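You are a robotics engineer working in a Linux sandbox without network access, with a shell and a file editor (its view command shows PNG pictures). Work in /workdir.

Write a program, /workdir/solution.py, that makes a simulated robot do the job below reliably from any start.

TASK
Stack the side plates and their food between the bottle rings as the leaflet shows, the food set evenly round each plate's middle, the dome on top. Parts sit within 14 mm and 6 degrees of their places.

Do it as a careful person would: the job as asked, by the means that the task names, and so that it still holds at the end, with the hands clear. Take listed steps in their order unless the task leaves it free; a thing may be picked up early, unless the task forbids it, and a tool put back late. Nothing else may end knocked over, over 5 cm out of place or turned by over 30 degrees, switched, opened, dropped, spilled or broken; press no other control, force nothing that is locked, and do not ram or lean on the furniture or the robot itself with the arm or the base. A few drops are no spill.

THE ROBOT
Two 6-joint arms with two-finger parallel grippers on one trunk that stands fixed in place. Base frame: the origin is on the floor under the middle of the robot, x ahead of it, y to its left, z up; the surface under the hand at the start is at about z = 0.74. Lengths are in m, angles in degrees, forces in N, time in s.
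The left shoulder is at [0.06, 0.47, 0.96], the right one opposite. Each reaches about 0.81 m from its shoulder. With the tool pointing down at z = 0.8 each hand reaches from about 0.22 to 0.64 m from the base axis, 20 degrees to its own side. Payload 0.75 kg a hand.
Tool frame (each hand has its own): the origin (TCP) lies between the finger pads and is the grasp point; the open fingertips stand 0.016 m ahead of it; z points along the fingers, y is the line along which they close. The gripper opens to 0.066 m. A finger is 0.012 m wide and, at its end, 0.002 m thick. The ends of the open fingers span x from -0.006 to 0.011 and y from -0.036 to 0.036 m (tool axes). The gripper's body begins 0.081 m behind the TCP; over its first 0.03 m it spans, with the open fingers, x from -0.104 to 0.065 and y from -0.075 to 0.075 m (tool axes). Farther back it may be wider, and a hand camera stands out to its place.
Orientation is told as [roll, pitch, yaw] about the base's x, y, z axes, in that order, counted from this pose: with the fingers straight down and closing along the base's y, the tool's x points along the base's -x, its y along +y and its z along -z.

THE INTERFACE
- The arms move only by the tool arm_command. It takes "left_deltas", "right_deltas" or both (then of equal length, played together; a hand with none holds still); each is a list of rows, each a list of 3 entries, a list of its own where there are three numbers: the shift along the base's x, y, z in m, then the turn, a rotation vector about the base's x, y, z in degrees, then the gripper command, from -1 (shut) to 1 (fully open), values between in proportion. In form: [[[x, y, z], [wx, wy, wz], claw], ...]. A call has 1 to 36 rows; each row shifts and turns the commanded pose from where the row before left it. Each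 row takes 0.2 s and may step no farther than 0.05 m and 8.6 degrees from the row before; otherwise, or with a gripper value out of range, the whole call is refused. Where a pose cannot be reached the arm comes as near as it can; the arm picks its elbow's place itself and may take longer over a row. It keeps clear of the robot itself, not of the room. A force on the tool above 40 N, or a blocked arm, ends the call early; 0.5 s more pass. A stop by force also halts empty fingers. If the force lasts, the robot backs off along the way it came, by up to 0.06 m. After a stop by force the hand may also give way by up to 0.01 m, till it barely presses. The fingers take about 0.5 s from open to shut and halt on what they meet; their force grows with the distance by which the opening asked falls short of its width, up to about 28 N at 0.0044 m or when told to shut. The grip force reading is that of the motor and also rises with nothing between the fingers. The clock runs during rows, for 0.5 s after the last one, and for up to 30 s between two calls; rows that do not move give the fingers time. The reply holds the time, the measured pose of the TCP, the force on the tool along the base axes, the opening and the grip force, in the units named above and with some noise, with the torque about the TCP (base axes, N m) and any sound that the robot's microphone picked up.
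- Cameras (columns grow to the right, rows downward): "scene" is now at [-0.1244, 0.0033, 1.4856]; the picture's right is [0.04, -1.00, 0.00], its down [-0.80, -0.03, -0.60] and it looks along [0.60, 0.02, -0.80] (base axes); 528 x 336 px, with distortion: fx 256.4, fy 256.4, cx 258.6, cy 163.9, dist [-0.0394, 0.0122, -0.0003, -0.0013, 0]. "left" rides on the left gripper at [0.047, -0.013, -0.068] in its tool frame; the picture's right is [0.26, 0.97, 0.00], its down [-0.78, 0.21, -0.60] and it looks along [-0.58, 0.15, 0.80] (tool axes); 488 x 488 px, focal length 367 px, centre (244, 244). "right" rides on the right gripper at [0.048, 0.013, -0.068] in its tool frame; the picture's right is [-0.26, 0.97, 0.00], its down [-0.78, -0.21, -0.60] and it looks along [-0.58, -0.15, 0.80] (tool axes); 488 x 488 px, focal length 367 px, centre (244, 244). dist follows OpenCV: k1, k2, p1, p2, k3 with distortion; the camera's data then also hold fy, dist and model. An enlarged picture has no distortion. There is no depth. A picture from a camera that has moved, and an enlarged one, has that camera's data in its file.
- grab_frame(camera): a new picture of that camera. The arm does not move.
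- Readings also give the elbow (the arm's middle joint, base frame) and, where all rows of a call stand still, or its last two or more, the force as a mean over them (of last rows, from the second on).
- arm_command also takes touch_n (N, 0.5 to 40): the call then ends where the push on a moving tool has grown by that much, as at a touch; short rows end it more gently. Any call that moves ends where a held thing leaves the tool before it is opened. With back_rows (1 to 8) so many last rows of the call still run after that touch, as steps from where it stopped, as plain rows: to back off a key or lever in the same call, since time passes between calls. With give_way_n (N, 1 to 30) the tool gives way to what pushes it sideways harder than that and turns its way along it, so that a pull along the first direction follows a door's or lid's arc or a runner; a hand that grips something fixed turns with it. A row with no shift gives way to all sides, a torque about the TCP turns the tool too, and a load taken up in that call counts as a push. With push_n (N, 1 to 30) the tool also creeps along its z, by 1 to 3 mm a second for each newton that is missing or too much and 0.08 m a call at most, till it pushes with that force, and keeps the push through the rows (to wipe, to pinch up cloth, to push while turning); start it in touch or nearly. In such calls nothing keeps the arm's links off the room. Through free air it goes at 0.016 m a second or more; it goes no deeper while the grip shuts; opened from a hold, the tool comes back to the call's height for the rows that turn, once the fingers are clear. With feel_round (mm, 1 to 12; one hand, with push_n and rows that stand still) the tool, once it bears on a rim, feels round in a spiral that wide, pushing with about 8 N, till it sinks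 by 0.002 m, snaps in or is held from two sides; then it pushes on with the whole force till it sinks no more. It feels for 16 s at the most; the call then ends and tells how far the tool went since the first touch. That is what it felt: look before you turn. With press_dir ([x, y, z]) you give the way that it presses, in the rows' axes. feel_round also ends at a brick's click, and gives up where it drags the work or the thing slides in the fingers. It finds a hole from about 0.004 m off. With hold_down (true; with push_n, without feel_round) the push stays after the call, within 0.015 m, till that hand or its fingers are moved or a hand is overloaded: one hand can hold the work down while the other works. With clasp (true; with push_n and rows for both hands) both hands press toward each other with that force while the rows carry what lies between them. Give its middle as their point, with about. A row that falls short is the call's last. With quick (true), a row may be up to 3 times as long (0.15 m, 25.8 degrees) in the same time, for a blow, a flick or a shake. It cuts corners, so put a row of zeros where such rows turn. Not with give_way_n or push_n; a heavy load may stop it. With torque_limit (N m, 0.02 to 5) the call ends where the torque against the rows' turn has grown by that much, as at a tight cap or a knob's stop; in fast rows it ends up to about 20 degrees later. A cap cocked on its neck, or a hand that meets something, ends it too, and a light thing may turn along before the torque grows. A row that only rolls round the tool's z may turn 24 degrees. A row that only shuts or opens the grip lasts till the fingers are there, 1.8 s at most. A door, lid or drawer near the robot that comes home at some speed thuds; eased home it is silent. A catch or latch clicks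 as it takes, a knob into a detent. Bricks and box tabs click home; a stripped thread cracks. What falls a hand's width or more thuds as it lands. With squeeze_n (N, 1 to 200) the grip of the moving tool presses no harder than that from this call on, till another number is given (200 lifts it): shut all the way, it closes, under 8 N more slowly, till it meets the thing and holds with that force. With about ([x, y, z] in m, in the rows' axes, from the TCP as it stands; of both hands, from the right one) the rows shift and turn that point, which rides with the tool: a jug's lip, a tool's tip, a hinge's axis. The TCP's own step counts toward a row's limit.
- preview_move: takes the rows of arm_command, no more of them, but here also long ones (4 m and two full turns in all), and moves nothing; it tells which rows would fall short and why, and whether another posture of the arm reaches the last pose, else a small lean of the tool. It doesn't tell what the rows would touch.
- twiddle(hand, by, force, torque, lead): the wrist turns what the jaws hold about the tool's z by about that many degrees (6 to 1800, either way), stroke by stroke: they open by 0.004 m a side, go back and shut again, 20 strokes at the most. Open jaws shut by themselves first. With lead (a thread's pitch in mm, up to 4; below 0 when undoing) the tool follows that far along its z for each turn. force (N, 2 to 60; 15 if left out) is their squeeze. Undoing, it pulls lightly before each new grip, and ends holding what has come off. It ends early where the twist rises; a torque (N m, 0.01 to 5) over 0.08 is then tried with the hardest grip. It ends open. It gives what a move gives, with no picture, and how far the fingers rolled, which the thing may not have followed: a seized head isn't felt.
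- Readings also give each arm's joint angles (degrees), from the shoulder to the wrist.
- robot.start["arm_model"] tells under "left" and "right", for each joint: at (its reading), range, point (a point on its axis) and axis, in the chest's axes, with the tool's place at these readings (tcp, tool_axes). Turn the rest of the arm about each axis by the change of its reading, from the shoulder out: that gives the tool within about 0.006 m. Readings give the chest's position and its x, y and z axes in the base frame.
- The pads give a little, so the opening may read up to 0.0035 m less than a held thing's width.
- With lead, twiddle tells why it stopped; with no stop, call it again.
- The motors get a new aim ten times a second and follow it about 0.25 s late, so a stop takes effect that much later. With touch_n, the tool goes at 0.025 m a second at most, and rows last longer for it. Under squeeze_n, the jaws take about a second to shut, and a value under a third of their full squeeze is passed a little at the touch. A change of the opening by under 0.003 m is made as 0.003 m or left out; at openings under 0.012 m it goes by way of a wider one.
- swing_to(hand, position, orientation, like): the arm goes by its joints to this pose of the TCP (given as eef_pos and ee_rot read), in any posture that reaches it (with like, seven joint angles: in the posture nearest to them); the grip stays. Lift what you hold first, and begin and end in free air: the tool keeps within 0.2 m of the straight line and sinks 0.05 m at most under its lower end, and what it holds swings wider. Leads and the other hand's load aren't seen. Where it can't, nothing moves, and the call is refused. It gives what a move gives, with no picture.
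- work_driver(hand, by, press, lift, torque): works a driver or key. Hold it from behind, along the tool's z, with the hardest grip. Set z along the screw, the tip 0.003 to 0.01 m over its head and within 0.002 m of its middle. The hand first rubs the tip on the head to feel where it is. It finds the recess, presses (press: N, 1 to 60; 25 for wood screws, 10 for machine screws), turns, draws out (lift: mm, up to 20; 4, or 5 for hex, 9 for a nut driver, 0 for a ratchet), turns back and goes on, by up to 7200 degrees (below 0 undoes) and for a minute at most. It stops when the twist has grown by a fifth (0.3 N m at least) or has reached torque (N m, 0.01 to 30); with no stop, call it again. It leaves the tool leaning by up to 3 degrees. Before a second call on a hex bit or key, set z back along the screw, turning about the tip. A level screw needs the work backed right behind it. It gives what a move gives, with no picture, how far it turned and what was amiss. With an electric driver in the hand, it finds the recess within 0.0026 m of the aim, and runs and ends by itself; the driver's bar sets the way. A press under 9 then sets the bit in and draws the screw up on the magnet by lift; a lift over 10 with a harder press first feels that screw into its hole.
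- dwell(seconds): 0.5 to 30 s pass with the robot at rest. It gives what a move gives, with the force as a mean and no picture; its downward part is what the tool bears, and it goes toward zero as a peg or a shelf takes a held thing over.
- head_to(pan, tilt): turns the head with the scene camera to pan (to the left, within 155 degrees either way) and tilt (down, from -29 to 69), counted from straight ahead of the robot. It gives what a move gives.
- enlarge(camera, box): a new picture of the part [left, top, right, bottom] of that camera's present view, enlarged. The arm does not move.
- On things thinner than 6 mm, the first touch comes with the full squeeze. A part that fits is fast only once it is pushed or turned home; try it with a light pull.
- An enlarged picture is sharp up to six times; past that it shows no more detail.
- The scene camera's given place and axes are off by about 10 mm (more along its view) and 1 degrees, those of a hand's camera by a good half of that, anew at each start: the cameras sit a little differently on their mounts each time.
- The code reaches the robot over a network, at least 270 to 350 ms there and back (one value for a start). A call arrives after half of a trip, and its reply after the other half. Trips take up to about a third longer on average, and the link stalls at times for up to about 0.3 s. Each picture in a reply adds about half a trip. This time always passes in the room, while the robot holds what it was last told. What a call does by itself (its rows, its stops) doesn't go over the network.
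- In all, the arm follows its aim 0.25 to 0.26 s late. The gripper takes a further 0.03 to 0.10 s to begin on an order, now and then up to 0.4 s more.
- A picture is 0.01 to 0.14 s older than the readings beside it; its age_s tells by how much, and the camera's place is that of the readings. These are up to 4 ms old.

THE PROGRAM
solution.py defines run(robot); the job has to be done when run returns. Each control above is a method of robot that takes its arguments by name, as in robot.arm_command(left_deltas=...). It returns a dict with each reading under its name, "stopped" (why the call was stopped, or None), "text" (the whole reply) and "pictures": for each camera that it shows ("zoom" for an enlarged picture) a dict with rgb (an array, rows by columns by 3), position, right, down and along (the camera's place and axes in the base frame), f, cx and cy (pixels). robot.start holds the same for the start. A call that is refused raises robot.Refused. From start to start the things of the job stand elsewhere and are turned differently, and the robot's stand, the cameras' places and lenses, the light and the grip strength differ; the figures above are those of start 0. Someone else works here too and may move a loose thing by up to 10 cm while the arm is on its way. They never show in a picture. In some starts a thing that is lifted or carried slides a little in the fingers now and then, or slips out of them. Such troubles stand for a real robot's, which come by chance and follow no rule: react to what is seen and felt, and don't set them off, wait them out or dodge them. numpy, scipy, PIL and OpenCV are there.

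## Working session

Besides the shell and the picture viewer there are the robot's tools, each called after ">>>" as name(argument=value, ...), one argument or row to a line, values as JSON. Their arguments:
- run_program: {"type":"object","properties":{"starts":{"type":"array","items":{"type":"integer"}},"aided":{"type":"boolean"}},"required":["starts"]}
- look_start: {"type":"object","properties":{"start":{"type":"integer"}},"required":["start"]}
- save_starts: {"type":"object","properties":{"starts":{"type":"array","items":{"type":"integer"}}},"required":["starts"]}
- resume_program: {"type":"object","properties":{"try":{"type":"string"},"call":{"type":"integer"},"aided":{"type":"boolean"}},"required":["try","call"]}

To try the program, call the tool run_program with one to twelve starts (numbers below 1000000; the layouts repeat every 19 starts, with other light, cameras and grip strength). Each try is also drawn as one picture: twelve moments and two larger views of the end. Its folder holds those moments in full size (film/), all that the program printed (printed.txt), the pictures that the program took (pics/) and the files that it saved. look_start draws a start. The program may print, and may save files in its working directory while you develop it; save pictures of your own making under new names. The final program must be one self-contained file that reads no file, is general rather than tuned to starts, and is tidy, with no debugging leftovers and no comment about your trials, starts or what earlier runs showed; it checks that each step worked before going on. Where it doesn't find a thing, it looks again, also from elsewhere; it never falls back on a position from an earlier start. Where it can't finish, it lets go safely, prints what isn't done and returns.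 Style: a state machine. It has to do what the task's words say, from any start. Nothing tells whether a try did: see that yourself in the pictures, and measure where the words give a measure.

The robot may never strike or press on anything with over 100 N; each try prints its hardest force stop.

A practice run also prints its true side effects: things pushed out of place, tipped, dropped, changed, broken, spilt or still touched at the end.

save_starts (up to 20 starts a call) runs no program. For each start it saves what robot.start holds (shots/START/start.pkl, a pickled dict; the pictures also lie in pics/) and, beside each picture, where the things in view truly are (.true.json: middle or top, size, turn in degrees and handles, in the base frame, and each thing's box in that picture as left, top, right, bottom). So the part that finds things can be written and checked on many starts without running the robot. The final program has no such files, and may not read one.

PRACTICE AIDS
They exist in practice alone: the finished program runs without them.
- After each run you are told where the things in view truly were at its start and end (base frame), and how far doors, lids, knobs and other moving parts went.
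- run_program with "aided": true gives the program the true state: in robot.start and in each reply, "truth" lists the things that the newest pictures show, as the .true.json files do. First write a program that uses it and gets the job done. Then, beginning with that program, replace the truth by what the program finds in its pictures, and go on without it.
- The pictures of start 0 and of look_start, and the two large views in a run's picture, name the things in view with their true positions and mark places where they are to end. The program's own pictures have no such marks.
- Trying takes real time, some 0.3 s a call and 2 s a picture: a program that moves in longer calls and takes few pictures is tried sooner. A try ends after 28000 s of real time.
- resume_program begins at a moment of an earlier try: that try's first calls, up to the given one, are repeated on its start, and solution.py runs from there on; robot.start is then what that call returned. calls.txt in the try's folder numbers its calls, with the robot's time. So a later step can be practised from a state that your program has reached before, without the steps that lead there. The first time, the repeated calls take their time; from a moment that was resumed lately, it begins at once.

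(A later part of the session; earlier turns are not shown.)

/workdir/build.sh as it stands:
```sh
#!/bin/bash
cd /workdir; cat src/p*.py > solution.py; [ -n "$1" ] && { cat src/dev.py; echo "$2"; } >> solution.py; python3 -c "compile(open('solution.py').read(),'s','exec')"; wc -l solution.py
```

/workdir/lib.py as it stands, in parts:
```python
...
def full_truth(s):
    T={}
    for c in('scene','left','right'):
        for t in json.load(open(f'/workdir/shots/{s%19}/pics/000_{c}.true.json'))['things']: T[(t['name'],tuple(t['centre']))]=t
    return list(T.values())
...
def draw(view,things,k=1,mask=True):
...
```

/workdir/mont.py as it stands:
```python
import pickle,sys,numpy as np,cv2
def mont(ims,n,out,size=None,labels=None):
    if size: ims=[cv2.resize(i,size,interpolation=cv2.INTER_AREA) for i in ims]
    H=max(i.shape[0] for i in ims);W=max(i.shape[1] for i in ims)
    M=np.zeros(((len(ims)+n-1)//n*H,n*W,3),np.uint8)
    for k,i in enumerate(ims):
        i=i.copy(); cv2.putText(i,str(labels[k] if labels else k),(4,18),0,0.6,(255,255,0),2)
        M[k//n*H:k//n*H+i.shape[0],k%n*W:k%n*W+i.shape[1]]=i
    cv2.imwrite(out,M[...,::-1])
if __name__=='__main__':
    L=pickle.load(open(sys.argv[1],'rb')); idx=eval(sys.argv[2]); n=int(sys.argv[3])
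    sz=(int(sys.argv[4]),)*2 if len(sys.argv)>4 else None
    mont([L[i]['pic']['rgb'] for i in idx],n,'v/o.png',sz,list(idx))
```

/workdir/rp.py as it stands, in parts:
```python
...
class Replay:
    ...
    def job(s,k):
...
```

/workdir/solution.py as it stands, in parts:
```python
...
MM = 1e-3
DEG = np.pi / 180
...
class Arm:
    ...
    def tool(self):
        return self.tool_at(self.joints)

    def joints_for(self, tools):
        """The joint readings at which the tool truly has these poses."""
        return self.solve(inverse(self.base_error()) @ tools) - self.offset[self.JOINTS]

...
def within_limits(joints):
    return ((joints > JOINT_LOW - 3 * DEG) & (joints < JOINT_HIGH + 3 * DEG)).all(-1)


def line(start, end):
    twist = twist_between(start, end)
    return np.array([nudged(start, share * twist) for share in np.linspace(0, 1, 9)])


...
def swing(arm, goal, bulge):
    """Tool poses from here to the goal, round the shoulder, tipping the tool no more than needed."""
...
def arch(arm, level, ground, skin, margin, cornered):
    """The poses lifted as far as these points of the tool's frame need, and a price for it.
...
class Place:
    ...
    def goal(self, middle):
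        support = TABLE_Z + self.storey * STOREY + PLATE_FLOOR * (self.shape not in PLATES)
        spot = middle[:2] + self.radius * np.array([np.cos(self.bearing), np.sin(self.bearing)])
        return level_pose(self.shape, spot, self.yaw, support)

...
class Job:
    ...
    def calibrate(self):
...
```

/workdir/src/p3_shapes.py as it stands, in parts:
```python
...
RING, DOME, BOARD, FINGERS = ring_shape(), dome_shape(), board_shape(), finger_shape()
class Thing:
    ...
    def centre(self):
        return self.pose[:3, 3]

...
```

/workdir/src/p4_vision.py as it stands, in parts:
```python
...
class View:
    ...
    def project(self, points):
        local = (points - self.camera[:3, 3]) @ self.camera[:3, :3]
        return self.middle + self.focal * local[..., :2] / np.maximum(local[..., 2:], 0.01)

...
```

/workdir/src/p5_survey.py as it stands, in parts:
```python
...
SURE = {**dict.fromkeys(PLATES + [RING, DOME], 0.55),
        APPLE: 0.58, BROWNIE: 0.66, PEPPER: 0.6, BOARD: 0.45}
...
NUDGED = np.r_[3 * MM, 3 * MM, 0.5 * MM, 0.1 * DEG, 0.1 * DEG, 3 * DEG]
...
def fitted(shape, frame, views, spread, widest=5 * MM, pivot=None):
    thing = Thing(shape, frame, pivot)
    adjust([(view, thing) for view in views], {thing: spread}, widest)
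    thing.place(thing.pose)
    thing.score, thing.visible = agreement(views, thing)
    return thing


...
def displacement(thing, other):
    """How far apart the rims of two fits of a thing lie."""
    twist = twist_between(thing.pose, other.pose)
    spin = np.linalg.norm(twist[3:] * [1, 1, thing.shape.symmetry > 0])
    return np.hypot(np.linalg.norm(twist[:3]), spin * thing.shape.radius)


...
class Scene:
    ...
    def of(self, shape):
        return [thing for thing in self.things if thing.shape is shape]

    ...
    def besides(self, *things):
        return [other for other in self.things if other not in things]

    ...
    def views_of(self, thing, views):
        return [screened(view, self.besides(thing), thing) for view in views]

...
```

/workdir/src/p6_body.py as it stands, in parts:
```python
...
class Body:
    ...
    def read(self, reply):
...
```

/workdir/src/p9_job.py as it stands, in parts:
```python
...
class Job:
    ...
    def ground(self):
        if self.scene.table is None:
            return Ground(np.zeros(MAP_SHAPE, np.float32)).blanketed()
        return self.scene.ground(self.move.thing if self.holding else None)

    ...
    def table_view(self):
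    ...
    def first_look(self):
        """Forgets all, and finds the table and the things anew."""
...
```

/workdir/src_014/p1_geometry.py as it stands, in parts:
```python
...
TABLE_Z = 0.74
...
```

```bash
cd /workdir && cat src/p8* src/dev.py rp.py ed.py pr.sh
```

```text
# ---------------------------------------------------------------- planning grasps

PAD = np.array([2.6, 0, 7.7]) * MM
LEANS = (0, 12, -12, 23, -23, 33, -33)
PICK_SPARES = {16 * MM: 0.0, 10 * MM: 1.0, 6 * MM: 3.0}
RELEASE_SPARES = {12 * MM: 0.0, 8 * MM: 0.3, 5 * MM: 1.0}
HOVER = 0.05
RELAY_COST = 2.5
PLATE_WALL = 3.8 * MM
DROOP = 2.7 * DEG / MM
SEATED = np.r_[0.4 * MM, 0.3 * MM, 0.3 * MM, 0.2 * DEG, 0.5 * DEG, 0.4 * DEG]
PINCHED = np.r_[1 * MM, 0.3 * MM, 1.5 * MM, 1.5 * DEG, 1.5 * DEG, 0.6 * DEG]
SLIDING = np.r_[2 * MM, 0.3 * MM, 2 * MM, 0.2 * DEG, 4 * DEG, 0.6 * DEG]


class Handling:
    """How a kind of thing is held: tool poses in its frame, and the turns that leave it alike.

    A grip is (fingertips' middle in mm, yaw of the closing line from y, roll, width in mm, cost).
    """

    def __init__(self, grips, squeeze, pace, turns, rolls=(0,), leans=LEANS):
        holds, widths, costs = [], [], []
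        for (tips, yaw, roll, width, cost), lean, flip in itertools.product(grips, leans, (0, np.pi)):
            lean *= DEG
            upright = pose(np.array(tips) * MM, rotation(yaw * DEG * Z) @ DOWN) @ turn(roll * DEG * X)
            pad = backed(upright, 8 * MM * np.cos(lean) + 6 * MM * abs(np.sin(lean)))
            holds.append(pad @ turn(lean * Y) @ turn(flip * Z) @ pose(-PAD))
            widths.append(width * MM)
            costs.append(cost + (lean / (30 * DEG)) ** 2)
        self.holds, self.widths, self.costs = np.array(holds), np.array(widths), np.array(costs)
        self.squeeze, self.pace = squeeze, pace
        alike = list(itertools.product(np.arange(turns) * 2 * np.pi / turns, np.array(rolls) * DEG))
        self.alike = np.array([turn(yaw * Z) @ turn(roll * X) for yaw, roll in alike])
        self.alike_costs = np.array([(roll / (30 * DEG)) ** 2 for _, roll in alike])


HANDLING = {
    **dict.fromkeys(PLATES, Handling([((0, 87.2, -4.2), 0, 25, 3.8, 0), ((0, 88.5, -1.5), 0, 25, 3.8, 3)],
                                     200, STEADY, 36, leans=(0,))),
    RING: Handling([((0, 64.3, 6), 0, 0, 2, 0)], 200, BRISK, 4),
    DOME: Handling([((0, 0, 37), yaw, 0, 41, 0) for yaw in range(0, 90, 15)], 14, STEADY, 4),
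    APPLE: Handling([((0, -0.5, -10.5), 0, 6, 28, 0), ((0, 0, -6), 0, 10, 27, 2.5),
                     ((0, -5, -11), 90, 0, 56, 4)], 6, BRISK, 1),
    BROWNIE: Handling([((0, 0, z), yaw, 0, width, cost) for yaw, width in ((90, 45), (0, 34))
                       for z, cost in ((-6, 0), (0, 1))], 3.5, BRISK, 2),
    PEPPER: Handling([((6, 0, z), 0, 0, 27, cost) for z, cost in ((-6.5, 0), (-2.5, 1.5))],
                     6, BRISK, 1, rolls=(0, 15, -15, 30, -30)),
}


@dataclass
class Transfer:
    """One thing's way from where it lies to a goal, in one hand."""
    cost: float
    arm: Arm
    thing: Thing
    start: np.ndarray
    hold: np.ndarray
    width: float
    opening: float
    goal: np.ndarray
    droop: float = 0.0
    rescues: int = 0

    def is_held(self):
        return 0.6 * self.width - 0.3 * MM < self.arm.opening < self.width + 7 * MM

    def allow_for_droop(self):
        """A plate that sags in the grip pries the fingers open."""
        droop = DROOP * max(self.arm.opening - PLATE_WALL, 0)
        spin = (self.droop - droop) * np.sign(inverse(self.hold)[1, 3]) * X
        self.hold, self.droop = self.hold @ pose(PAD) @ turn(spin) @ pose(-PAD), droop

    def load(self):
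        """Points of the held thing in the tool's frame."""
        return apply(inverse(self.hold), self.thing.shape.skin[::3])


def fit_in_hand(shape, tool, hold, squash, views):
    """The pose of a held thing: near that of its hold, unless it has plainly slid in the fingers.

    `squash` is the share of its width that the thing keeps in the grip.
    """
    pad, gripped = tool @ pose(PAD), pose(-PAD) @ inverse(hold)
    squeezed = inverse(gripped) @ np.diag([1, squash, 1, 1]) @ gripped
    if shape in PLATES:
        return fitted(shape, pad @ gripped, views, PINCHED, 7 * MM, pad).pose
    best = fitted(shape, pad @ gripped @ squeezed, views, SEATED, 4 * MM, pad)
    bar = max(best.score + 0.15, 0.65)
    for along, down, swing in itertools.product((0, -0.008, 0.008), (0, 0.008), (0, -15, 15)):
        if bar < 0.9:
            start = pad @ pose(along * X + down * Z) @ turn(swing * DEG * Y) @ gripped @ squeezed
            fit = fitted(shape, start, views, SLIDING, 5 * MM, pad)
            if fit.score > bar and fit.visible > 0.3:
                best, bar = fit, fit.score
    return best.pose @ inverse(squeezed)


def strain(arm, tools):
    """How awkward each tool pose, and the way off it, is for the arm; infinite out of reach."""
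    cost = (np.arccos(np.clip(-tools[:, 2, 2], -1, 1)) / (30 * DEG)) ** 2
    for poses in (tools, raised(tools, 0.04), backed(tools, HOVER)):
        joints = arm.joints_for(poses)
        room = np.minimum(joints - JOINT_LOW, JOINT_HIGH - joints)
        cost += np.where(room > 0, np.exp(-np.abs(room) / (8 * DEG)), np.inf).sum(1)
    for failed in arm.failed_grasps:
        cost += 2 * (np.abs((tools - failed) * [0.1, 0.1, 0.1, 1]).max((1, 2)) < 0.012)
    return cost


def crowding(tools, openings, ground):
    """How closely the hand is hemmed in at each pose and opening; infinite where it collides."""
    hand = apply(tools, np.vstack([HAND_SKIN, HAND_SKIN[::3] - HOVER * Z]))
    outward = tools[:, None, :3, 1] * openings[:, None, None] / 2
    fingers = np.hstack([apply(tools, FINGER_SKIN * [1, side, 1]) + side * outward for side in (1, -1)])
    cost = np.zeros(len(tools))
    for margin, price in ((0, np.inf), (2 * MM, 3.0), (4 * MM, 1.0), (8 * MM, 0.4)):
        gap = np.minimum(ground.gap(fingers, margin), ground.gap(hand, 12 * MM + 3 * margin) - 5 * MM)
        cost[gap < 0] += price
    return cost


def rate_holds(arm, shape, frame, ground, spares, holds=None, widths=None):
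    """For each hold on a thing at this pose: its least cost, the thing's pose and the opening."""
    handling = HANDLING[shape]
    if holds is None:
        holds, widths = handling.holds, handling.widths
    frames = frame @ handling.alike
    tools = (frames[:, None] @ holds).reshape(-1, 4, 4)
    cost = strain(arm, tools) + np.repeat(handling.alike_costs, len(holds))
    cost += 0.1 * np.nan_to_num(np.abs(arm.joints_for(tools) - arm.joints).max(1))
    openings = np.minimum(np.add.outer(list(spares), np.tile(widths, len(frames))), FULL_OPENING)
    cost = np.add.outer(list(spares.values()), cost)
    for row, opening in zip(cost, openings):
        reached = np.isfinite(row)
        row[reached] += crowding(tools[reached], opening[reached], ground)
    cost, openings = cost.reshape(-1, len(holds)), openings.reshape(-1, len(holds))
    best, each = cost.argmin(0), np.arange(len(holds))
    return cost[best, each], frames[best % len(frames)], openings[best, each]


def plan_transfer(arm, thing, goal, ground, picks=None):
    """The best way for this arm to take the thing straight to the goal."""
    handling = HANDLING[thing.shape]
    cost, starts, openings = picks or rate_holds(arm, thing.shape, thing.pose, ground, PICK_SPARES)
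    cost = cost + handling.costs + rate_holds(arm, thing.shape, goal, ground, RELEASE_SPARES)[0]
    best = cost.argmin()
    return Transfer(cost[best], arm, thing, starts[best], handling.holds[best],
                    handling.widths[best], openings[best], goal)


def room_on_table(ground):
    """For each cell of the map, how far the bare table reaches round it."""
    bare = (np.abs(ground.grown[0] - TABLE_Z) < MM).astype(np.uint8)
    near_edge = cv2.dilate((ground.grown[0] == FLOOR).astype(np.uint8), np.ones((35, 35), np.uint8))
    return cv2.distanceTransform(bare & (1 - near_edge), cv2.DIST_L2, 5) * CELL


def free_spots(shape, ground, keep_clear, shoulders, count):
    """Poses on the bare table, well away from the points to keep clear, near these shoulders."""
    places = cell_centres()[::4, ::4]
    room = room_on_table(ground)[::4, ::4] - shape.radius
    for point in keep_clear:
        room = np.minimum(room, np.linalg.norm(places - point[:2], axis=-1) - 0.13 - shape.radius)
    cost = 0.7 * np.maximum(0.035 - room, 0) + np.max(
        [np.abs(np.linalg.norm(places - shoulder[:2], axis=-1) - 0.45) for shoulder in shoulders], 0)
    cost[room < 8 * MM] = np.inf
    spots = []
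    while len(spots) < count and np.isfinite(cost.min()):
        spots.append(places[np.unravel_index(cost.argmin(), cost.shape)])
        cost[np.linalg.norm(places - spots[-1], axis=-1) < 0.04] = np.inf
    return [level_pose(shape, spot, yaw, TABLE_Z) for spot in spots
            for yaw in turns_of(shape, 45 * DEG if shape in FOOD else 30 * DEG)]


def plan_move(arms, thing, goal, ground, keep_clear):
    """The best first transfer toward the goal: straight, or by way of a free spot on the table.

    Without a goal the thing is only set aside.
    """
    shape = thing.shape
    picks = {arm: rate_holds(arm, shape, thing.pose, ground, PICK_SPARES) for arm in arms}
    plans = []
    if goal is not None:
        plans = [plan_transfer(arm, thing, goal, ground, picks[arm]) for arm in arms]
        ends = {arm: HANDLING[shape].costs + rate_holds(arm, shape, goal, ground, RELEASE_SPARES)[0]
                for arm in arms}
    for first, second in itertools.product(arms, arms):
        last_leg = 0 if goal is None else RELAY_COST + ends[second].min()
        least = (picks[first][0] + HANDLING[shape].costs).min() + last_leg
        if least >= min([plan.cost for plan in plans] + [np.inf]) or goal is None and first is not second:
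            continue
        for spot in free_spots(shape, ground, keep_clear, [first.shoulder, second.shoulder], 6):
            plans.append(plan_transfer(first, thing, spot, ground, picks[first]))
            if goal is not None and np.isfinite(plans[-1].cost):
                onward = rate_holds(second, shape, spot, ground, PICK_SPARES)[0] + ends[second]
                plans[-1].cost += RELAY_COST + onward.min()
    return min((plan for plan in plans if np.isfinite(plan.cost)), key=lambda plan: plan.cost,
               default=None)


def choose_site(arms, things, table):
    """Where to build: well within one arm's reach, with room all round, and near the food."""
    places = cell_centres()[::4, ::4]
    others = [thing for thing in things if thing.shape is not NAVY]
    food = np.array([thing.centre[:2] for thing in things if thing.shape in FOOD])
    room = room_on_table(table.bearing(others))[::4, ::4] - NAVY.radius
    wall = cv2.distanceTransform((table.grown[0] < WALL).astype(np.uint8), cv2.DIST_L2, 5)[::4, ::4] * CELL
    to_food = np.linalg.norm(places[..., None, :] - food, axis=-1)
    reach = np.min([np.linalg.norm(places - arm.shoulder[:2], axis=-1) for arm in arms], 0)
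    cost = (to_food.mean(-1) + (np.maximum(0.06 - room, 0) / 0.04) ** 2
            + (np.maximum(0.19 - wall, 0) / 0.05) ** 2
            + (np.maximum(0.23 - to_food.min(-1), 0) / 0.05) ** 2
            + (np.maximum(np.abs(reach - 0.44) - 0.04, 0) / 0.05) ** 2)
    cost[(room < 8 * MM) | (reach > 0.56)] = np.inf
    if not np.isfinite(cost.min()):
        return next(thing.centre[:2] for thing in things if thing.shape is NAVY)
    return places[np.unravel_index(cost.argmin(), cost.shape)]


# ================================================================ DEV OVERLAY (not part of the program)
import pickle,time as _time,traceback,zlib
np.set_printoptions(precision=1,suppress=True,linewidth=200)
_NAMES={'navy':NAVY,'pale blue':BLUE,'patterned':PATTERNED,'ring':RING,'dome':DOME,'apple':APPLE,'brownie':BROWNIE,'pepper':PEPPER,'board':BOARD}
def _shape(name):
    for k,v in _NAMES.items():
        if k in name: return v
class _Log:
    def __init__(s,r): s.r=r; s.start=r.start; s.Refused=r.Refused; s.replies=[s.strip(r.start,'start',{})]; s.truth=r.start.get('truth') or []; s.last=r.start
    def strip(s,rep,name,kw):
        d={k:v for k,v in rep.items() if k not in('pictures','arm_model')}; d['call']=name; d['kw']=kw
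        d['pictures']={c:{k:v for k,v in p.items() if k!='rgb'} for c,p in (rep.get('pictures') or {}).items()}
        return d
    def __getattr__(s,name):
        def f(**kw):
            rep=getattr(s.r,name)(**kw); s.replies.append(s.strip(rep,name,kw))
            for p in (rep.get('pictures') or {}).values(): p['n']=len(s.replies)
            if rep.get('truth'): s.truth=rep['truth']
            if 'time' in rep and 'left_width' in rep: s.last=rep
            return rep
        return f
def _err(log,t):
    c=[u for u in log.truth if _shape(u['name']) is t.shape]
    if not c: return t.shape.name[:4]+' -'
    u=min(c,key=lambda u:np.linalg.norm(u['centre']-t.centre)); e=(t.centre-u['centre'])/MM
    y=wrapped(heading(t.pose)-u['yaw']*DEG,2*np.pi/t.shape.symmetry)/DEG if t.shape.symmetry else 0
    return '%s(%.0f %.0f %.0f y%.0f t%.0f/%d)'%(t.shape.name[:4],*e,y,tilt(t.pose)/DEG,u['tilt'])
def _snap(j,name,tables):
    b=j.body; T=j.scene.things; m=j.move; tb=j.scene.table
    if tb is not None and id(tb) not in tables: tables[id(tb)]=zlib.compress(tb.grown[0].tobytes()); j.keep.append(tb)
    return copy.deepcopy(dict(state=name,call=len(b.robot.replies),arms=[vars(a) for a in b.arms],head=b.head.offset,calibrated=b.calibrated,
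        overview=b.overview and b.overview['n'],things=[(t.shape.name,t.pose) for t in T],flags=[(t.doubtful,t.seen_close,t.usual_misfit) for t in T],place=j.place and j.places.index(j.place),table=tb and id(tb),site=j.site,holding=j.holding,
        places=[(p.tries,p.filled) for p in j.places],truth=b.robot.truth,
        move=m and {**vars(m),'arm':b.arms.index(m.arm),'thing':T.index(m.thing) if m.thing in T else (m.thing.shape.name,m.thing.pose)}))
def _far(log,j,t):
    def e(t):
        c=[u['centre']-t.centre for u in log.truth if _shape(u['name']) is t.shape]
        return min(c,key=np.linalg.norm) if c else None
    E=[x for x in map(e,j.scene.things) if x is not None]; x=e(t)
    return x is not None and 5*MM<np.linalg.norm(x-np.median(E,axis=0))
DROP={}; DOUBT=0
def _inject(j,rng):
    m=j.move; a=m.arm; key=next((k for k in DROP if k in m.thing.shape.name),None)
    if key is None or j.dropped.count(key)>=DROP[key][0] or rng.random()>DROP[key][1]: return
    j.dropped.append(key); c,tool,_=j.release_plan(m.goal)
    path=route(a,raised(tool,.035),j.ground(),np.vstack([tool_skin(a.opening),m.load()])); n=int(rng.uniform(*DROP[key][2])*41)+9
    j.body.follow(a,path[:n],HANDLING[m.thing.shape].pace); j.body.grip(a,FULL_OPENING); j.body.slide(a,backed(a.tool,.02)); j.body.grip(a,0)
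    raise Mishap('INJECTED drop at %s'%(a.tool[:3,3]*100).round())
def run(robot):
    log=_Log(robot); j=Job(log); j.keep=[]; j.dropped=[]; j.seen=0; rng=np.random.default_rng(int(robot.start['pictures']['scene']['rgb'].sum())); snaps=[]; tables={}; t0=_time.time()
    def save(): pickle.dump(dict(replies=log.replies,snaps=snaps,tables=tables),open('log.pkl','wb'))
    def wrap(name):
        f=getattr(j,name)
        def g():
            snaps.append(_snap(j,name,tables)); k=len(snaps)-1; n0=len(log.replies); c0=_time.process_time(); m0=j.move
            if name=='inspect': d0=min(j.scene.doubtful(),key=lambda t:(t.shape in FOOD,t.centre[2])); e0=_err(log,d0)
            try:
                if name=='carry': _inject(j,rng)
                if name=='survey' and DOUBT and j.moves>j.seen:
                    j.seen=j.moves
                    for t in j.scene.things:
                        if t.shape is not BOARD and reach_toward(t,j.site)<.08 and rng.random()<DOUBT: t.doubtful=True
                return f()
            finally:
                m=j.move or m0; s='%3d c%-3d %-8s'%(k,n0-1,name)
                if name=='inspect':
                    s+=' %s -> %s s%.2f %s'%(e0,_err(log,d0),d0.score,'' if d0 in j.scene.things else 'REMOVED')
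                elif name in('calibrate','survey','search'):
                    s+=' n=%d '%len(j.scene.things)+' '.join('?'*int(t.doubtful)+_err(log,t) for t in j.scene.things if name=='calibrate' and t.shape not in FOOD or t.doubtful or _far(log,j,t))
                    if name=='calibrate':
                        for a in j.body.arms: s+='\n   %s %s'%(a.name,a.offset/np.r_[[DEG]*6,[MM]*3,[DEG]*3,[MM]*3,[DEG]*3])
                        s+='\n   head %s'%(j.body.head.offset/np.r_[[MM]*3,[DEG]*3])
                elif name=='decide':
                    if j.move: s+=' %s %s cost %.1f w%.0f/%.0f to %s'%(m.arm.name,m.thing.shape.name,m.cost,m.width/MM,m.opening/MM,(m.goal[:3,3]*100).round(1))
                elif m:
                    s+=' %s open %.1f'%(_err(log,m.thing),m.arm.opening/MM)+(' s%.2f'%m.thing.score if name in('approach','check') else '')
                    if name in('set_down','check'):
                        s+=' goal-err '+_err(log,Thing(m.thing.shape,m.goal))
                    if name in('grip','set_down','lift','carry'): s+=' F%s'%np.array(log.last[m.arm.name+'_ft_force']).round()
                print(s,'[%.0fs]'%(_time.process_time()-c0),flush=True)
                if name in('survey','calibrate','recover'): save()
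        setattr(j,name,g)
    for st in State:
        if st is not State.DONE: wrap(st.name.lower())
    try: j.run()
    except Exception: traceback.print_exc()
    save(); print('moves',j.moves,'mishaps',j.mishaps,'calls',len(log.replies),'sim',log.last.get('time'),'real %.0f'%(_time.time()-t0))
"offline replay of a logged state"
from lib import *
import zlib
SH={s.name:s for s in PLATES+FOOD+[RING,DOME,BOARD]}
class Replay:
    class Refused(Exception): pass
    def __init__(s,d):
        s.d=d if '/' in d else glob.glob(f'/workdir/runs/{d}')[0]; L=pickle.load(open(s.d+'/log.pkl','rb')); s.replies,s.snaps,s.tables=L['replies'],L['snaps'],L['tables']; s.i=1; s.start=s.get(0)
    def get(s,i):
        if not hasattr(s,'files'):
            F=sorted(glob.glob(s.d+'/pics/*.png'),key=lambda f:int(os.path.basename(f).split('_')[0]))[3:]
            s.files=dict(zip([k for k,r in enumerate(s.replies) if k and r['pictures']],F))
        r=dict(s.replies[i]); r['pictures']={c:{**p,'n':i+1,'rgb':cv2.imread(s.files[i] if i else f"{s.d}/pics/000_{c}.png")[...,::-1]} for c,p in r['pictures'].items()}
        if r.get('truth'): s.truth=r['truth']
        return r
    def pic(s,name):
        while s.replies[s.i]['call']!=name:
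            if 'left_width' in s.replies[s.i]: s.body.read(s.replies[s.i])
            s.i+=1
        s.i+=1; return s.get(s.i-1)
    def grab_frame(s,**k): return s.pic('grab_frame')
    def enlarge(s,**k): return s.pic('enlarge')
    def arm_command(s,**k):
        if s.i<len(s.replies) and s.replies[s.i]['call'] in('arm_command','head_to','swing_to'): s.i+=1
        return next(r for r in s.replies[:s.i][::-1] if 'left_width' in r)
    head_to=swing_to=arm_command
    def job(s,k):
        n=copy.deepcopy(s.snaps[k]); j=Job(s); b=s.body=j.body; s.i=n['call']; s.truth=n['truth']
        for a,v in zip(b.arms,n['arms']): vars(a).update(v)
        b.head.offset=n['head']; b.calibrated=n['calibrated']
        if n['overview']: b.overview=s.get(n['overview']-1)['pictures']['zoom']
        T=j.scene.things=[Thing(SH[a],p) for a,p in n['things']]
        for t,f in zip(T,n.get('flags',[])): t.doubtful,t.seen_close,t.usual_misfit=f
        if n.get('place') is not None: j.place=j.places[n['place']]
        if n['table']: j.scene.table=Ground(np.frombuffer(zlib.decompress(s.tables[n['table']]),np.float32).reshape(MAP_SHAPE).copy())
        j.site,j.holding=n['site'],n['holding']
        for p,(a,f) in zip(j.places,n['places']): p.tries,p.filled=a,f
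        m=n['move']
        if m: j.move=Transfer(**{**{k:v for k,v in m.items() if k in Transfer.__dataclass_fields__},'arm':b.arms[m['arm']],'thing':T[m['thing']] if isinstance(m['thing'],int) else Thing(SH[m['thing'][0]],m['thing'][1])})
        return j
    def err(s,t):
        c=[u for u in s.truth if shape_of(u['name']) is t.shape]
        if not c: return None
        u=min(c,key=lambda u:np.linalg.norm(u['centre']-t.centre))
        return np.r_[(t.centre-u['centre'])/MM,wrapped(heading(t.pose)-u['yaw']*DEG,2*np.pi/t.shape.symmetry)/DEG if t.shape.symmetry else 0,tilt(t.pose)/DEG,u['tilt']].round(1)
import os; os.chdir('/workdir')
def sub(f,a,b,n=1):
    f=f if '/' in f else [os.path.join('src',x) for x in os.listdir('src') if x.startswith(f)][0]
    s=open(f).read(); assert s.count(a)>=1,(f,a); open(f,'w').write(s.replace(a,b) if n==0 else s.replace(a,b,n))
def between(f,a,b,new):
    f=f if '/' in f else [os.path.join('src',x) for x in os.listdir('src') if x.startswith(f)][0]
    s=open(f).read(); i=s.index(a); j=s.index(b,i+1) if b else len(s); open(f,'w').write(s[:i]+new+s[j:])
#!/bin/bash
# pr.sh RUN from to : compact view of the log
awk -v a=${2:-0} -v b=${3:-999} '{k=$1+0; if ($2 ~ /^c[0-9]/) cur=k; if (cur>=a && cur<=b && length($0)>2) print substr($0,1,'${4:-230}')}' /workdir/runs/$1/printed.txt | sed 's/  */ /g; s/ \[[0-9]*s\]//'
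```

```bash
cd /workdir && for s in 4 6; do echo == $s; ./pr.sh 015_start$s 0 4 260; done; ls runs; du -sh runs; df -h /workdir | tail -1
```

```text
== 4
 0 c0 start
 1 c6 calibrate n=14 pale(-10 9 0 y0 t0/0) navy(-11 7 0 y0 t0/0) patt(-10 5 -0 y0 t0/0) bott(-11 9 -0 y-1 t0/0) bott(-10 11 -0 y-0 t0/0) dome(-12 5 -0 y-0 t0/0) boar(-16 2 -0 y0 t0/0)
 left [ -0.8 -0.1 -0. 2.6 -0.4 1.7 -10.9 7.1 -1.2 0. 0.1 -0.1 -5.5 -2.6 6.6 -0.3 -0.1 0.3]
 right [ 0.1 -0.2 0.3 0.3 -0.3 1.1 -8.7 3.4 -0.3 -0.1 -0.1 0. -0.6 -0.1 -2.4 0.1 0.2 0.2]
 head [-2. -2.5 2.5 0.6 -0.2 -0.2]
calibrate: the right hand has no clear path
 2 c50 recover
 3 c50 start
 4 c53 calibrate n=14 pale(-9 11 0 y0 t0/0) navy(-9 9 0 y0 t0/0) patt(-8 7 -0 y0 t0/0) bott(-9 13 -0 y-0 t0/0) bott(-10 11 -0 y-0 t0/0) dome(-10 7 -0 y-0 t0/0) boar(-13 7 -0 y-0 t0/0)
 left [-0.7 -0.2 0.1 2.6 -0.5 1.7 -9.5 8.3 -1.2 0. 0.1 -0.1 -5.4 -2.7 6.3 -0.3 -0.1 0.3]
 right [ 0.1 0. 0.4 0.3 -0.5 1.1 -7.9 5.1 0.1 0. -0.2 0. -1.1 -0.1 -3.2 0.1 0.3 0.2]
 head [-0.6 -1. 2.5 0.6 -0.2 -0.1]
calibrate: the right hand has no clear path
== 6
 0 c0 start
 1 c6 calibrate n=14 pale(-10 20 0 y0 t0/0) navy(-7 18 -0 y0 t0/0) patt(-2 17 -0 y0 t0/0) bott(-11 18 -0 y0 t0/0) bott(-9 17 -0 y0 t0/0) dome(-3 13 -0 y0 t0/0) boar -
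 left [ 2.7 -0.2 1. -2. 1.2 -0.2 -1.6 2. 0.8 -0.3 -0. 0.3 -3.5 -0.8 -3.6 -0.4 0. -0. ]
 right [0. 0. 0. 0. 0. 0. 0. 0. 0. 0. 0. 0. 0. 0. 0. 0. 0. 0.]
 head [-2.2 0.9 0.2 -0.2 -0.3 0. ]
calibrate: the left hand has no clear path
 2 c11 recover
 3 c11 start
 4 c15 calibrate n=14 pale(-5 4 0 y0 t0/0) navy(-4 2 -0 y0 t0/0) patt(-1 1 -0 y0 t0/0) bott(-5 3 -0 y0 t0/0) bott(-5 2 -0 y-0 t0/0) dome(-2 -1 -0 y-0 t0/0) boar -
 left [ 0.8 0.4 0.1 -2.6 1.5 -1.6 -0.5 4.2 0.5 -0.3 -0.4 0.1 0.3 -3.1 -6.3 -0.4 0.5 -0.2]
 right [ 0.5 0.3 0.2 -1.1 0.3 0.4 0.2 -0.1 1.5 -0.1 -0.4 0.1 -3. -0.8 7.2 -0.1 0.6 0.6]
 head [ -0.3 -10. -3.1 -0.2 -0.5 -0.4]
002_start1
003_start0
004_start0
005_start0
006_start0
006_start11
006_start4
007_start0
007_start11
007_start20
007_start21
007_start22
007_start24
007_start25
007_start26
007_start27
007_start28
007_start29
007_start4
008_start0
008_start11
009_start0
009_start11
010_start0
010_start11
011_start0
011_start4
012_start0
012_start1
012_start11
012_start2
012_start4
012_start9
013_start4
014_start0
014_start10
014_start11
014_start3
014_start5
014_start7
015_start12
015_start13
015_start4
015_start6
015_start8
015_start9
3.0G	runs
/dev/vda        252G  4.5G   77G   6% /
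```

```bash
cd /workdir && ./build.sh >/dev/null && cat lib.py | head -30; cat > t_cp.py <<'E'
from rp import *
import traceback
R=Replay(sys.argv[1]); j=R.job(int(sys.argv[2]))
import solution as S
old=S.route
def rt(arm,goal,ground,skin,margins=(24*MM,12*MM,4*MM)):
    try: return old(arm,goal,ground,skin,margins)
    except S.Mishap:
        print('fail',arm.name,margins,'from',arm.tool[:3,3].round(3),(arm.joints/DEG).round(),'to',goal[:3,3].round(3),(arm.joints_for(goal)/DEG).round())
        for m in margins:
            for bulge in (0,-.06,.06,-.13):
                tools,price=arch(arm,swing(arm,goal,bulge),ground,skin,m,m<5*MM)
                path=np.vstack([line(arm.tool,tools[0]),tools,line(tools[-1],goal)]); J=arm.joints_for(path)
                print(m,bulge,price,within_limits(J[9:]).all(),(np.nanmin(J,0)/DEG).round(),(np.nanmax(J,0)/DEG).round(),(np.abs(np.diff(J,axis=0)).max()/DEG).round())
        raise
S.route=rt
try: j.calibrate()
except Exception: traceback.print_exc(limit=-5)
E
python3 t_cp.py 015_start4 1; python3 t_cp.py 015_start6 1
```

```text
"dev loader: the program's parts as one namespace, plus drawing and log helpers"
import glob,pickle,json,os,sys,time
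for _f in sorted(glob.glob('/workdir/src/p*.py')): exec(compile(open(_f).read(),_f,'exec'))
from mont import mont
np.set_printoptions(precision=4,suppress=True,linewidth=190)
NAMES={'navy':NAVY,'pale blue':BLUE,'patterned':PATTERNED,'ring':RING,'dome':DOME,'apple':APPLE,'brownie':BROWNIE,'pepper':PEPPER,'board':BOARD}
def shape_of(name):
    for k,v in NAMES.items():
        if k in name: return v
def true_things(truth):
    return [Thing(shape_of(t['name']),pose(t['centre'],rotation(Z*t['yaw']*DEG))) for t in truth if shape_of(t['name'])]
def full_truth(s):
    T={}
    for c in('scene','left','right'):
        for t in json.load(open(f'/workdir/shots/{s%19}/pics/000_{c}.true.json'))['things']: T[(t['name'],tuple(t['centre']))]=t
    return list(T.values())
def joints_of(arm,read):
    R=Rotation.from_euler('xyz',read[arm.name+'_ee_rot'],degrees=True).as_matrix()@DOWN
    return arm.solve(pose(read[arm.name+'_eef_pos'],R))
def hand_view(arm,l):
    arm.joints=joints_of(arm,l['read']); arm.opening=l['read'][arm.name+'_width']
    v=View(l['pic'],arm,arm.joints)
    for b in arm.blocks()[4:8]: v.cover(v.clear,b,0,12)
    return v
def draw(view,things,k=1,mask=True):
    im=view.rgb.copy()
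    if mask: im[view.clear==0]=im[view.clear==0]*.6+[50,0,50]
    im=cv2.resize(im.clip(0,255).astype(np.uint8),None,fx=k,fy=k,interpolation=cv2.INTER_CUBIC)
    for t in things:
        if view.depth(t.centre)<.02: continueTraceback (most recent call last):
  File "/workdir/t_cp.py", line 17, in <module>
    try: j.calibrate()
         ~~~~~~~~~~~^^
  File "/workdir/src/p9_job.py", line 246, in calibrate
    pairs += calibrate_arm(self.body, arm, landmarks, self.ground())
             ~~~~~~~~~~~~~^^^^^^^^^^^^^^^^^^^^^^^^^^^^^^^^^^^^^^^^^^
  File "/workdir/src/p7_calibration.py", line 92, in calibrate_arm
    body.travel(arm, tool, ground, margins=(0.06, 0.04))
    ~~~~~~~~~~~^^^^^^^^^^^^^^^^^^^^^^^^^^^^^^^^^^^^^^^^^
  File "/workdir/src/p6_body.py", line 175, in travel
    self.follow(arm, route(arm, goal, ground, skin, **options), pace)
                     ~~~~~^^^^^^^^^^^^^^^^^^^^^^^^^^^^^^^^^^^^
  File "/workdir/src/p6_body.py", line 95, in route
    raise Mishap(f'the {arm.name} hand has no clear path')
lib.Mishap: the right hand has no clear path
Traceback (most recent call last):
  File "/workdir/t_cp.py", line 17, in <module>
    try: j.calibrate()
         ~~~~~~~~~~~^^
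  File "/workdir/src/p9_job.py", line 246, in calibrate
    pairs += calibrate_arm(self.body, arm, landmarks, self.ground())
             ~~~~~~~~~~~~~^^^^^^^^^^^^^^^^^^^^^^^^^^^^^^^^^^^^^^^^^^
  File "/workdir/src/p7_calibration.py", line 92, in calibrate_arm
    body.travel(arm, tool, ground, margins=(0.06, 0.04))
    ~~~~~~~~~~~^^^^^^^^^^^^^^^^^^^^^^^^^^^^^^^^^^^^^^^^^
  File "/workdir/src/p6_body.py", line 175, in travel
    self.follow(arm, route(arm, goal, ground, skin, **options), pace)
                     ~~~~~^^^^^^^^^^^^^^^^^^^^^^^^^^^^^^^^^^^^
  File "/workdir/src/p6_body.py", line 95, in route
    raise Mishap(f'the {arm.name} hand has no clear path')
lib.Mishap: the left hand has no clear path
```

```bash
cd /workdir && sed -i 's/import solution as S/import lib as S/' t_cp.py && python3 t_cp.py 015_start4 1 2>/dev/null; python3 t_cp.py 015_start6 1 2>/dev/null
```

```text
fail right (0.06, 0.04) from [0.32  0.    0.933] [ 72.  52.  39. -36. 102. 160.] to [ 0.387 -0.361  0.92 ] [  6.  -9. 139.  52.  27. 153.]
0.06 0 0.019259645899725824 False [   6.   -9.   39.  -36.   27. -181.] [ 72.  52. 139.  52. 102. 179.] 360.0
0.06 -0.06 0.01992822396285252 False [   6.   -9.   39.  -36.   27. -181.] [ 72.  52. 139.  52. 102. 179.] 360.0
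0.06 0.06 0.014147058604725215 False [   6.   -9.   39.  -36.   27. -181.] [ 72.  52. 139.  52. 102. 179.] 360.0
0.06 -0.13 0.010115508007461329 False [  6. -14.  39. -36.  27. 153.] [ 72.  52. 140.  52. 102. 179.] 12.0
0.04 0 0.006573524305673272 False [   6.   -9.   39.  -36.   27. -181.] [ 72.  52. 139.  52. 102. 179.] 360.0
0.04 -0.06 0.006073665779244013 False [   6.   -9.   39.  -36.   27. -181.] [ 72.  52. 139.  52. 102. 179.] 360.0
0.04 0.06 0.0008356322550826128 False [   6.   -9.   39.  -36.   27. -181.] [ 72.  52. 139.  52. 102. 179.] 360.0
0.04 -0.13 0.00048200043417657534 False [   6.  -12.   39.  -36.   27. -181.] [ 72.  52. 140.  52. 102. 179.] 360.0
fail left (0.06, 0.04) from [0.512 0.339 0.848] [  -6.   43.   73.  -30.   82. -157.] to [0.254 0.06  0.958] [ -79.   21.   85.   30.   74. -150.]
0.06 0 inf False [ -79.   10.   26.  -40.   74. -178.] [ -6.  43.  85.  38. 140. 180.] 358.0
0.06 -0.06 inf False [ -79.   10.   26.  -40.   74. -179.] [ -6.  43.  85.  38. 138. 179.] 358.0
0.06 0.06 inf False [ -79.   10.   26.  -40.   74. -178.] [ -6.  43.  85.  38. 140. 180.] 358.0
0.06 -0.13 inf False [ -79.    3.   26.  -40.   74. -178.] [ -6.  43.  85.  38. 133. 180.] 358.0
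0.04 0 inf False [ -79.   10.   26.  -40.   74. -178.] [ -6.  43.  85.  38. 140. 180.] 358.0
0.04 -0.06 inf False [ -79.   10.   26.  -40.   74. -179.] [ -6.  43.  85.  38. 138. 179.] 358.0
0.04 0.06 inf False [ -79.   10.   26.  -40.   74. -178.] [ -6.  43.  85.  38. 140. 180.] 358.0
0.04 -0.13 inf False [ -79.    3.   26.  -40.   74. -178.] [ -6.  43.  85.  38. 133. 180.] 358.0
```

```bash
cd /workdir && cat > t_cp2.py <<'E'
from rp import *
R=Replay('015_start6'); j=R.job(1); v=j.first_look()
g=j.scene.ground().grown[0]
im=np.clip((g-.70)*1200,0,255).astype(np.uint8)[::-1,::-1]
a=cv2.cvtColor(im,cv2.COLOR_GRAY2BGR); b=v.rgb[...,::-1].copy(); b[v.clear==0]//=2
b=cv2.resize(b,(1100,int(b.shape[0]*1100/b.shape[1])))
cv2.imwrite('v/o.png',np.vstack([a,b]))
print([(t.shape.name,t.centre.round(3),round(t.score,2)) for t in j.scene.things])
E
python3 t_cp2.py
```

```text
[('pale blue plate', array([0.581, 0.153, 0.75 ]), np.float64(0.96)), ('navy plate', array([ 0.576, -0.12 ,  0.75 ]), np.float64(0.89)), ('patterned plate', array([ 0.604, -0.414,  0.75 ]), np.float64(0.77)), ('bottle ring', array([0.38 , 0.269, 0.77 ]), np.float64(0.91)), ('bottle ring', array([0.374, 0.094, 0.77 ]), np.float64(0.89)), ('dome', array([ 0.381, -0.377,  0.792]), np.float64(0.82)), ('board', array([ 0.358, -0.128,  0.745]), np.float64(0.81)), ('apple piece', array([ 0.327, -0.04 ,  0.763]), np.float64(0.7)), ('apple piece', array([ 0.391, -0.12 ,  0.763]), np.float64(0.67)), ('apple piece', array([ 0.382, -0.036,  0.763]), np.float64(0.65)), ('brownie', array([ 0.33 , -0.126,  0.763]), np.float64(0.83)), ('brownie', array([ 0.408, -0.248,  0.763]), np.float64(0.8)), ('pepper', array([ 0.339, -0.239,  0.761]), np.float64(0.89)), ('pepper', array([ 0.335, -0.191,  0.761]), np.float64(0.88))]
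```

View /workdir/v/o.png

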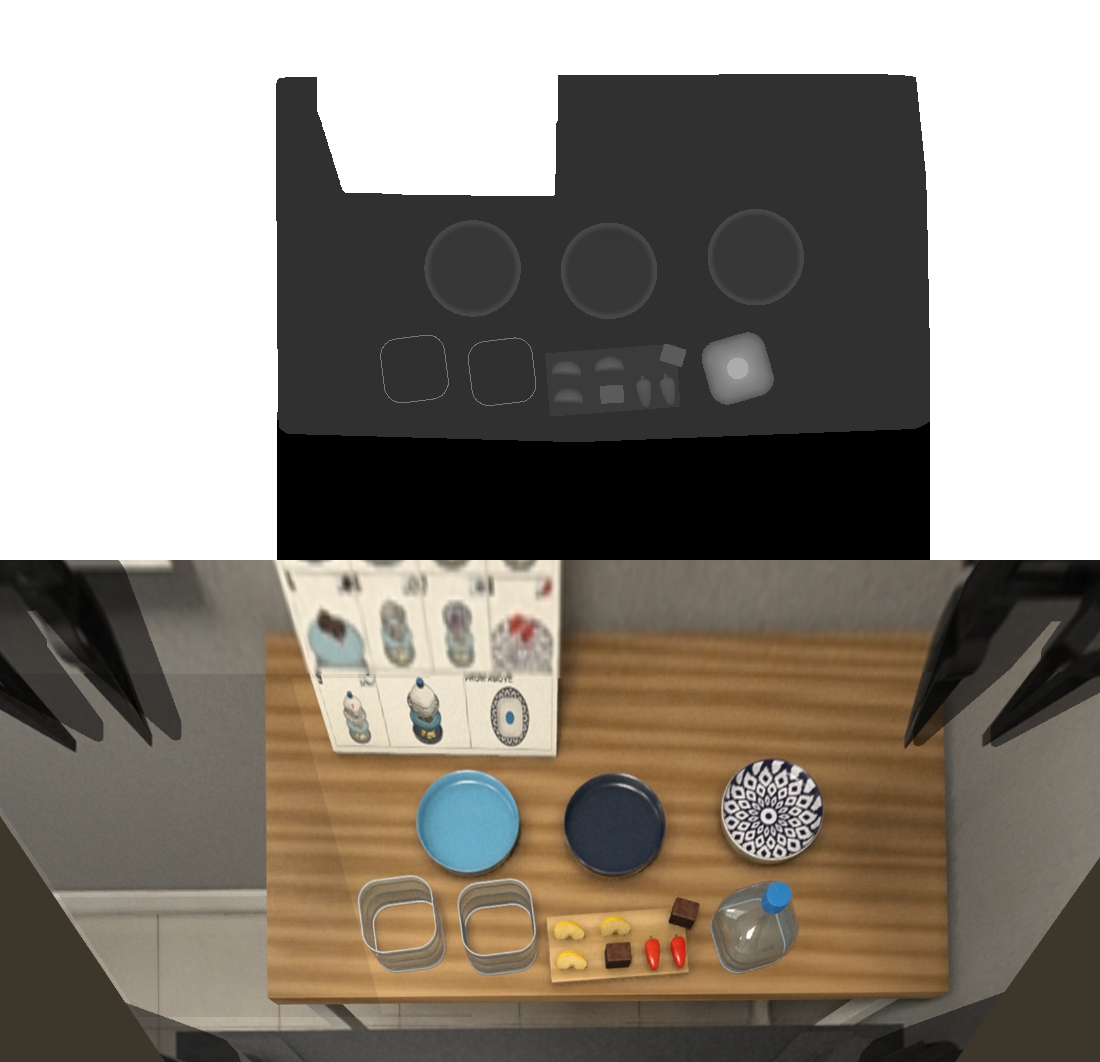

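```bash
cd /workdir && cat > t_ac.py <<'E'
from rp import *
for d in sys.argv[1:]:
    R=Replay(d); S=R.snaps
    for k,n in enumerate(S[:-1]):
        if n['state']!='approach': continue
        calls=[r['call'] for r in R.replies[n['call']:S[k+1]['call']]]
        if calls[-4:]!=['enlarge']*4 or calls[-5]!='enlarge': continue
        j=R.job(k+1); R.i=S[k+1]['call']-4
        j.body.read(next(r for r in R.replies[:R.i][::-1] if 'left_width' in r))
        tgt=j.scene.things[n['move']['thing']]
        v=j.table_view(); out=[]
        for t in j.scene.besides(tgt,*j.scene.of(BOARD)):
            f=fitted(t.shape,t.pose,j.scene.views_of(t,[v]),NUDGED,4*MM)
            if f.visible>(.5 if t.shape in FOOD else .2) and (f.score<.8*SURE[t.shape] or displacement(t,f)>6*MM): out.append('%s s%.2f v%.2f d%.0f'%(t.shape.name[:5],f.score,f.visible,displacement(t,f)/MM))
        if out: print(d,k,tgt.shape.name,out,flush=True)
E
(python3 t_ac.py 015_start8 015_start9 > v/a1.txt &  python3 t_ac.py 015_start12 015_start13 015_start6 > v/a2.txt; wait); cat v/a1.txt v/a2.txt; python3 - <<'E'
import sys; sys.path.insert(0,'/workdir')
from lib import *
print([(t['name'],t['centre']) for t in full_truth(6) if 'brownie' in t['name']])
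E
```

```text
015_start8 44 bottle ring ['apple s0.00 v0.63 d0']
015_start8 51 bottle ring ['apple s0.12 v0.81 d12']
015_start8 73 pale blue plate ['navy  s0.00 v0.33 d0', 'bottl s0.11 v0.30 d3']
015_start8 83 pale blue plate ['navy  s0.41 v0.59 d1', 'apple s0.02 v1.00 d0']
015_start8 132 brownie ['pale  s0.77 v0.21 d8']
015_start8 139 brownie ['pale  s0.74 v0.21 d8']
015_start8 184 pale blue plate ['navy  s0.34 v0.30 d3']
015_start8 209 brownie ['pale  s0.38 v0.22 d4']
015_start12 19 apple piece ['navy  s0.00 v0.33 d0']
015_start12 58 bottle ring ['dome s0.09 v0.30 d3']
015_start12 87 pale blue plate ['navy  s0.38 v0.58 d1']
015_start12 126 bottle ring ['apple s0.31 v1.00 d3']
015_start12 139 bottle ring ['apple s0.42 v1.00 d3']
015_start12 216 bottle ring ['apple s0.19 v1.00 d1', 'apple s0.31 v1.00 d2', 'apple s0.00 v0.91 d1']
015_start12 229 bottle ring ['apple s0.13 v1.00 d1', 'apple s0.23 v1.00 d2', 'apple s0.01 v0.81 d1']
015_start12 320 bottle ring ['apple s0.05 v1.00 d3', 'apple s0.04 v1.00 d7']
015_start12 333 bottle ring ['dome s0.30 v0.35 d1']
015_start12 383 bottle ring ['apple s0.00 v0.60 d0', 'apple s0.27 v1.00 d2', 'apple s0.13 v1.00 d1']
015_start12 393 bottle ring ['dome s0.39 v0.38 d1']
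015_start12 443 bottle ring ['dome s0.34 v0.36 d1']
015_start13 37 apple piece ['navy  s0.27 v0.35 d4']
015_start13 44 apple piece ['navy  s0.33 v0.36 d1']
015_start6 36 apple piece ['navy  s0.37 v0.27 d4']
015_start6 57 bottle ring ['apple s0.01 v0.65 d0']
015_start6 67 bottle ring ['apple s0.00 v0.61 d0']
015_start6 89 pale blue plate ['navy  s0.22 v0.37 d9', 'bottl s0.31 v0.36 d2']
015_start6 110 brownie ['pale  s0.76 v0.21 d7']
015_start6 128 brownie ['pale  s0.76 v0.21 d6']
[('brownie', [0.34, -0.142, 0.763]), ('brownie', [0.418, -0.265, 0.763])]
```

```bash
cd /workdir && cat > t_ac2.py <<'E'
from rp import *
ims=[]
for a in sys.argv[1:]:
    d,k=a.split(':'); k=int(k); R=Replay(d); S=R.snaps
    j=R.job(k+1); R.i=S[k+1]['call']-4
    j.body.read(next(r for r in R.replies[:R.i][::-1] if 'left_width' in r))
    v=j.table_view(); im=draw(v,j.scene.things)
    c=v.project(np.r_[j.site,TABLE_Z][None])[0].astype(int)
    im=np.pad(im,((300,300),(300,300),(0,0)))[c[1]+20:c[1]+520,c[0]+50:c[0]+550]
    ims.append(im)
cv2.imwrite('v/o.png',np.vstack([np.hstack(ims[:2]),np.hstack(ims[2:4])])[...,::-1])
E
python3 t_ac2.py 015_start8:83 015_start8:44 015_start12:216 015_start12:19
```

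```text
(no output)
```

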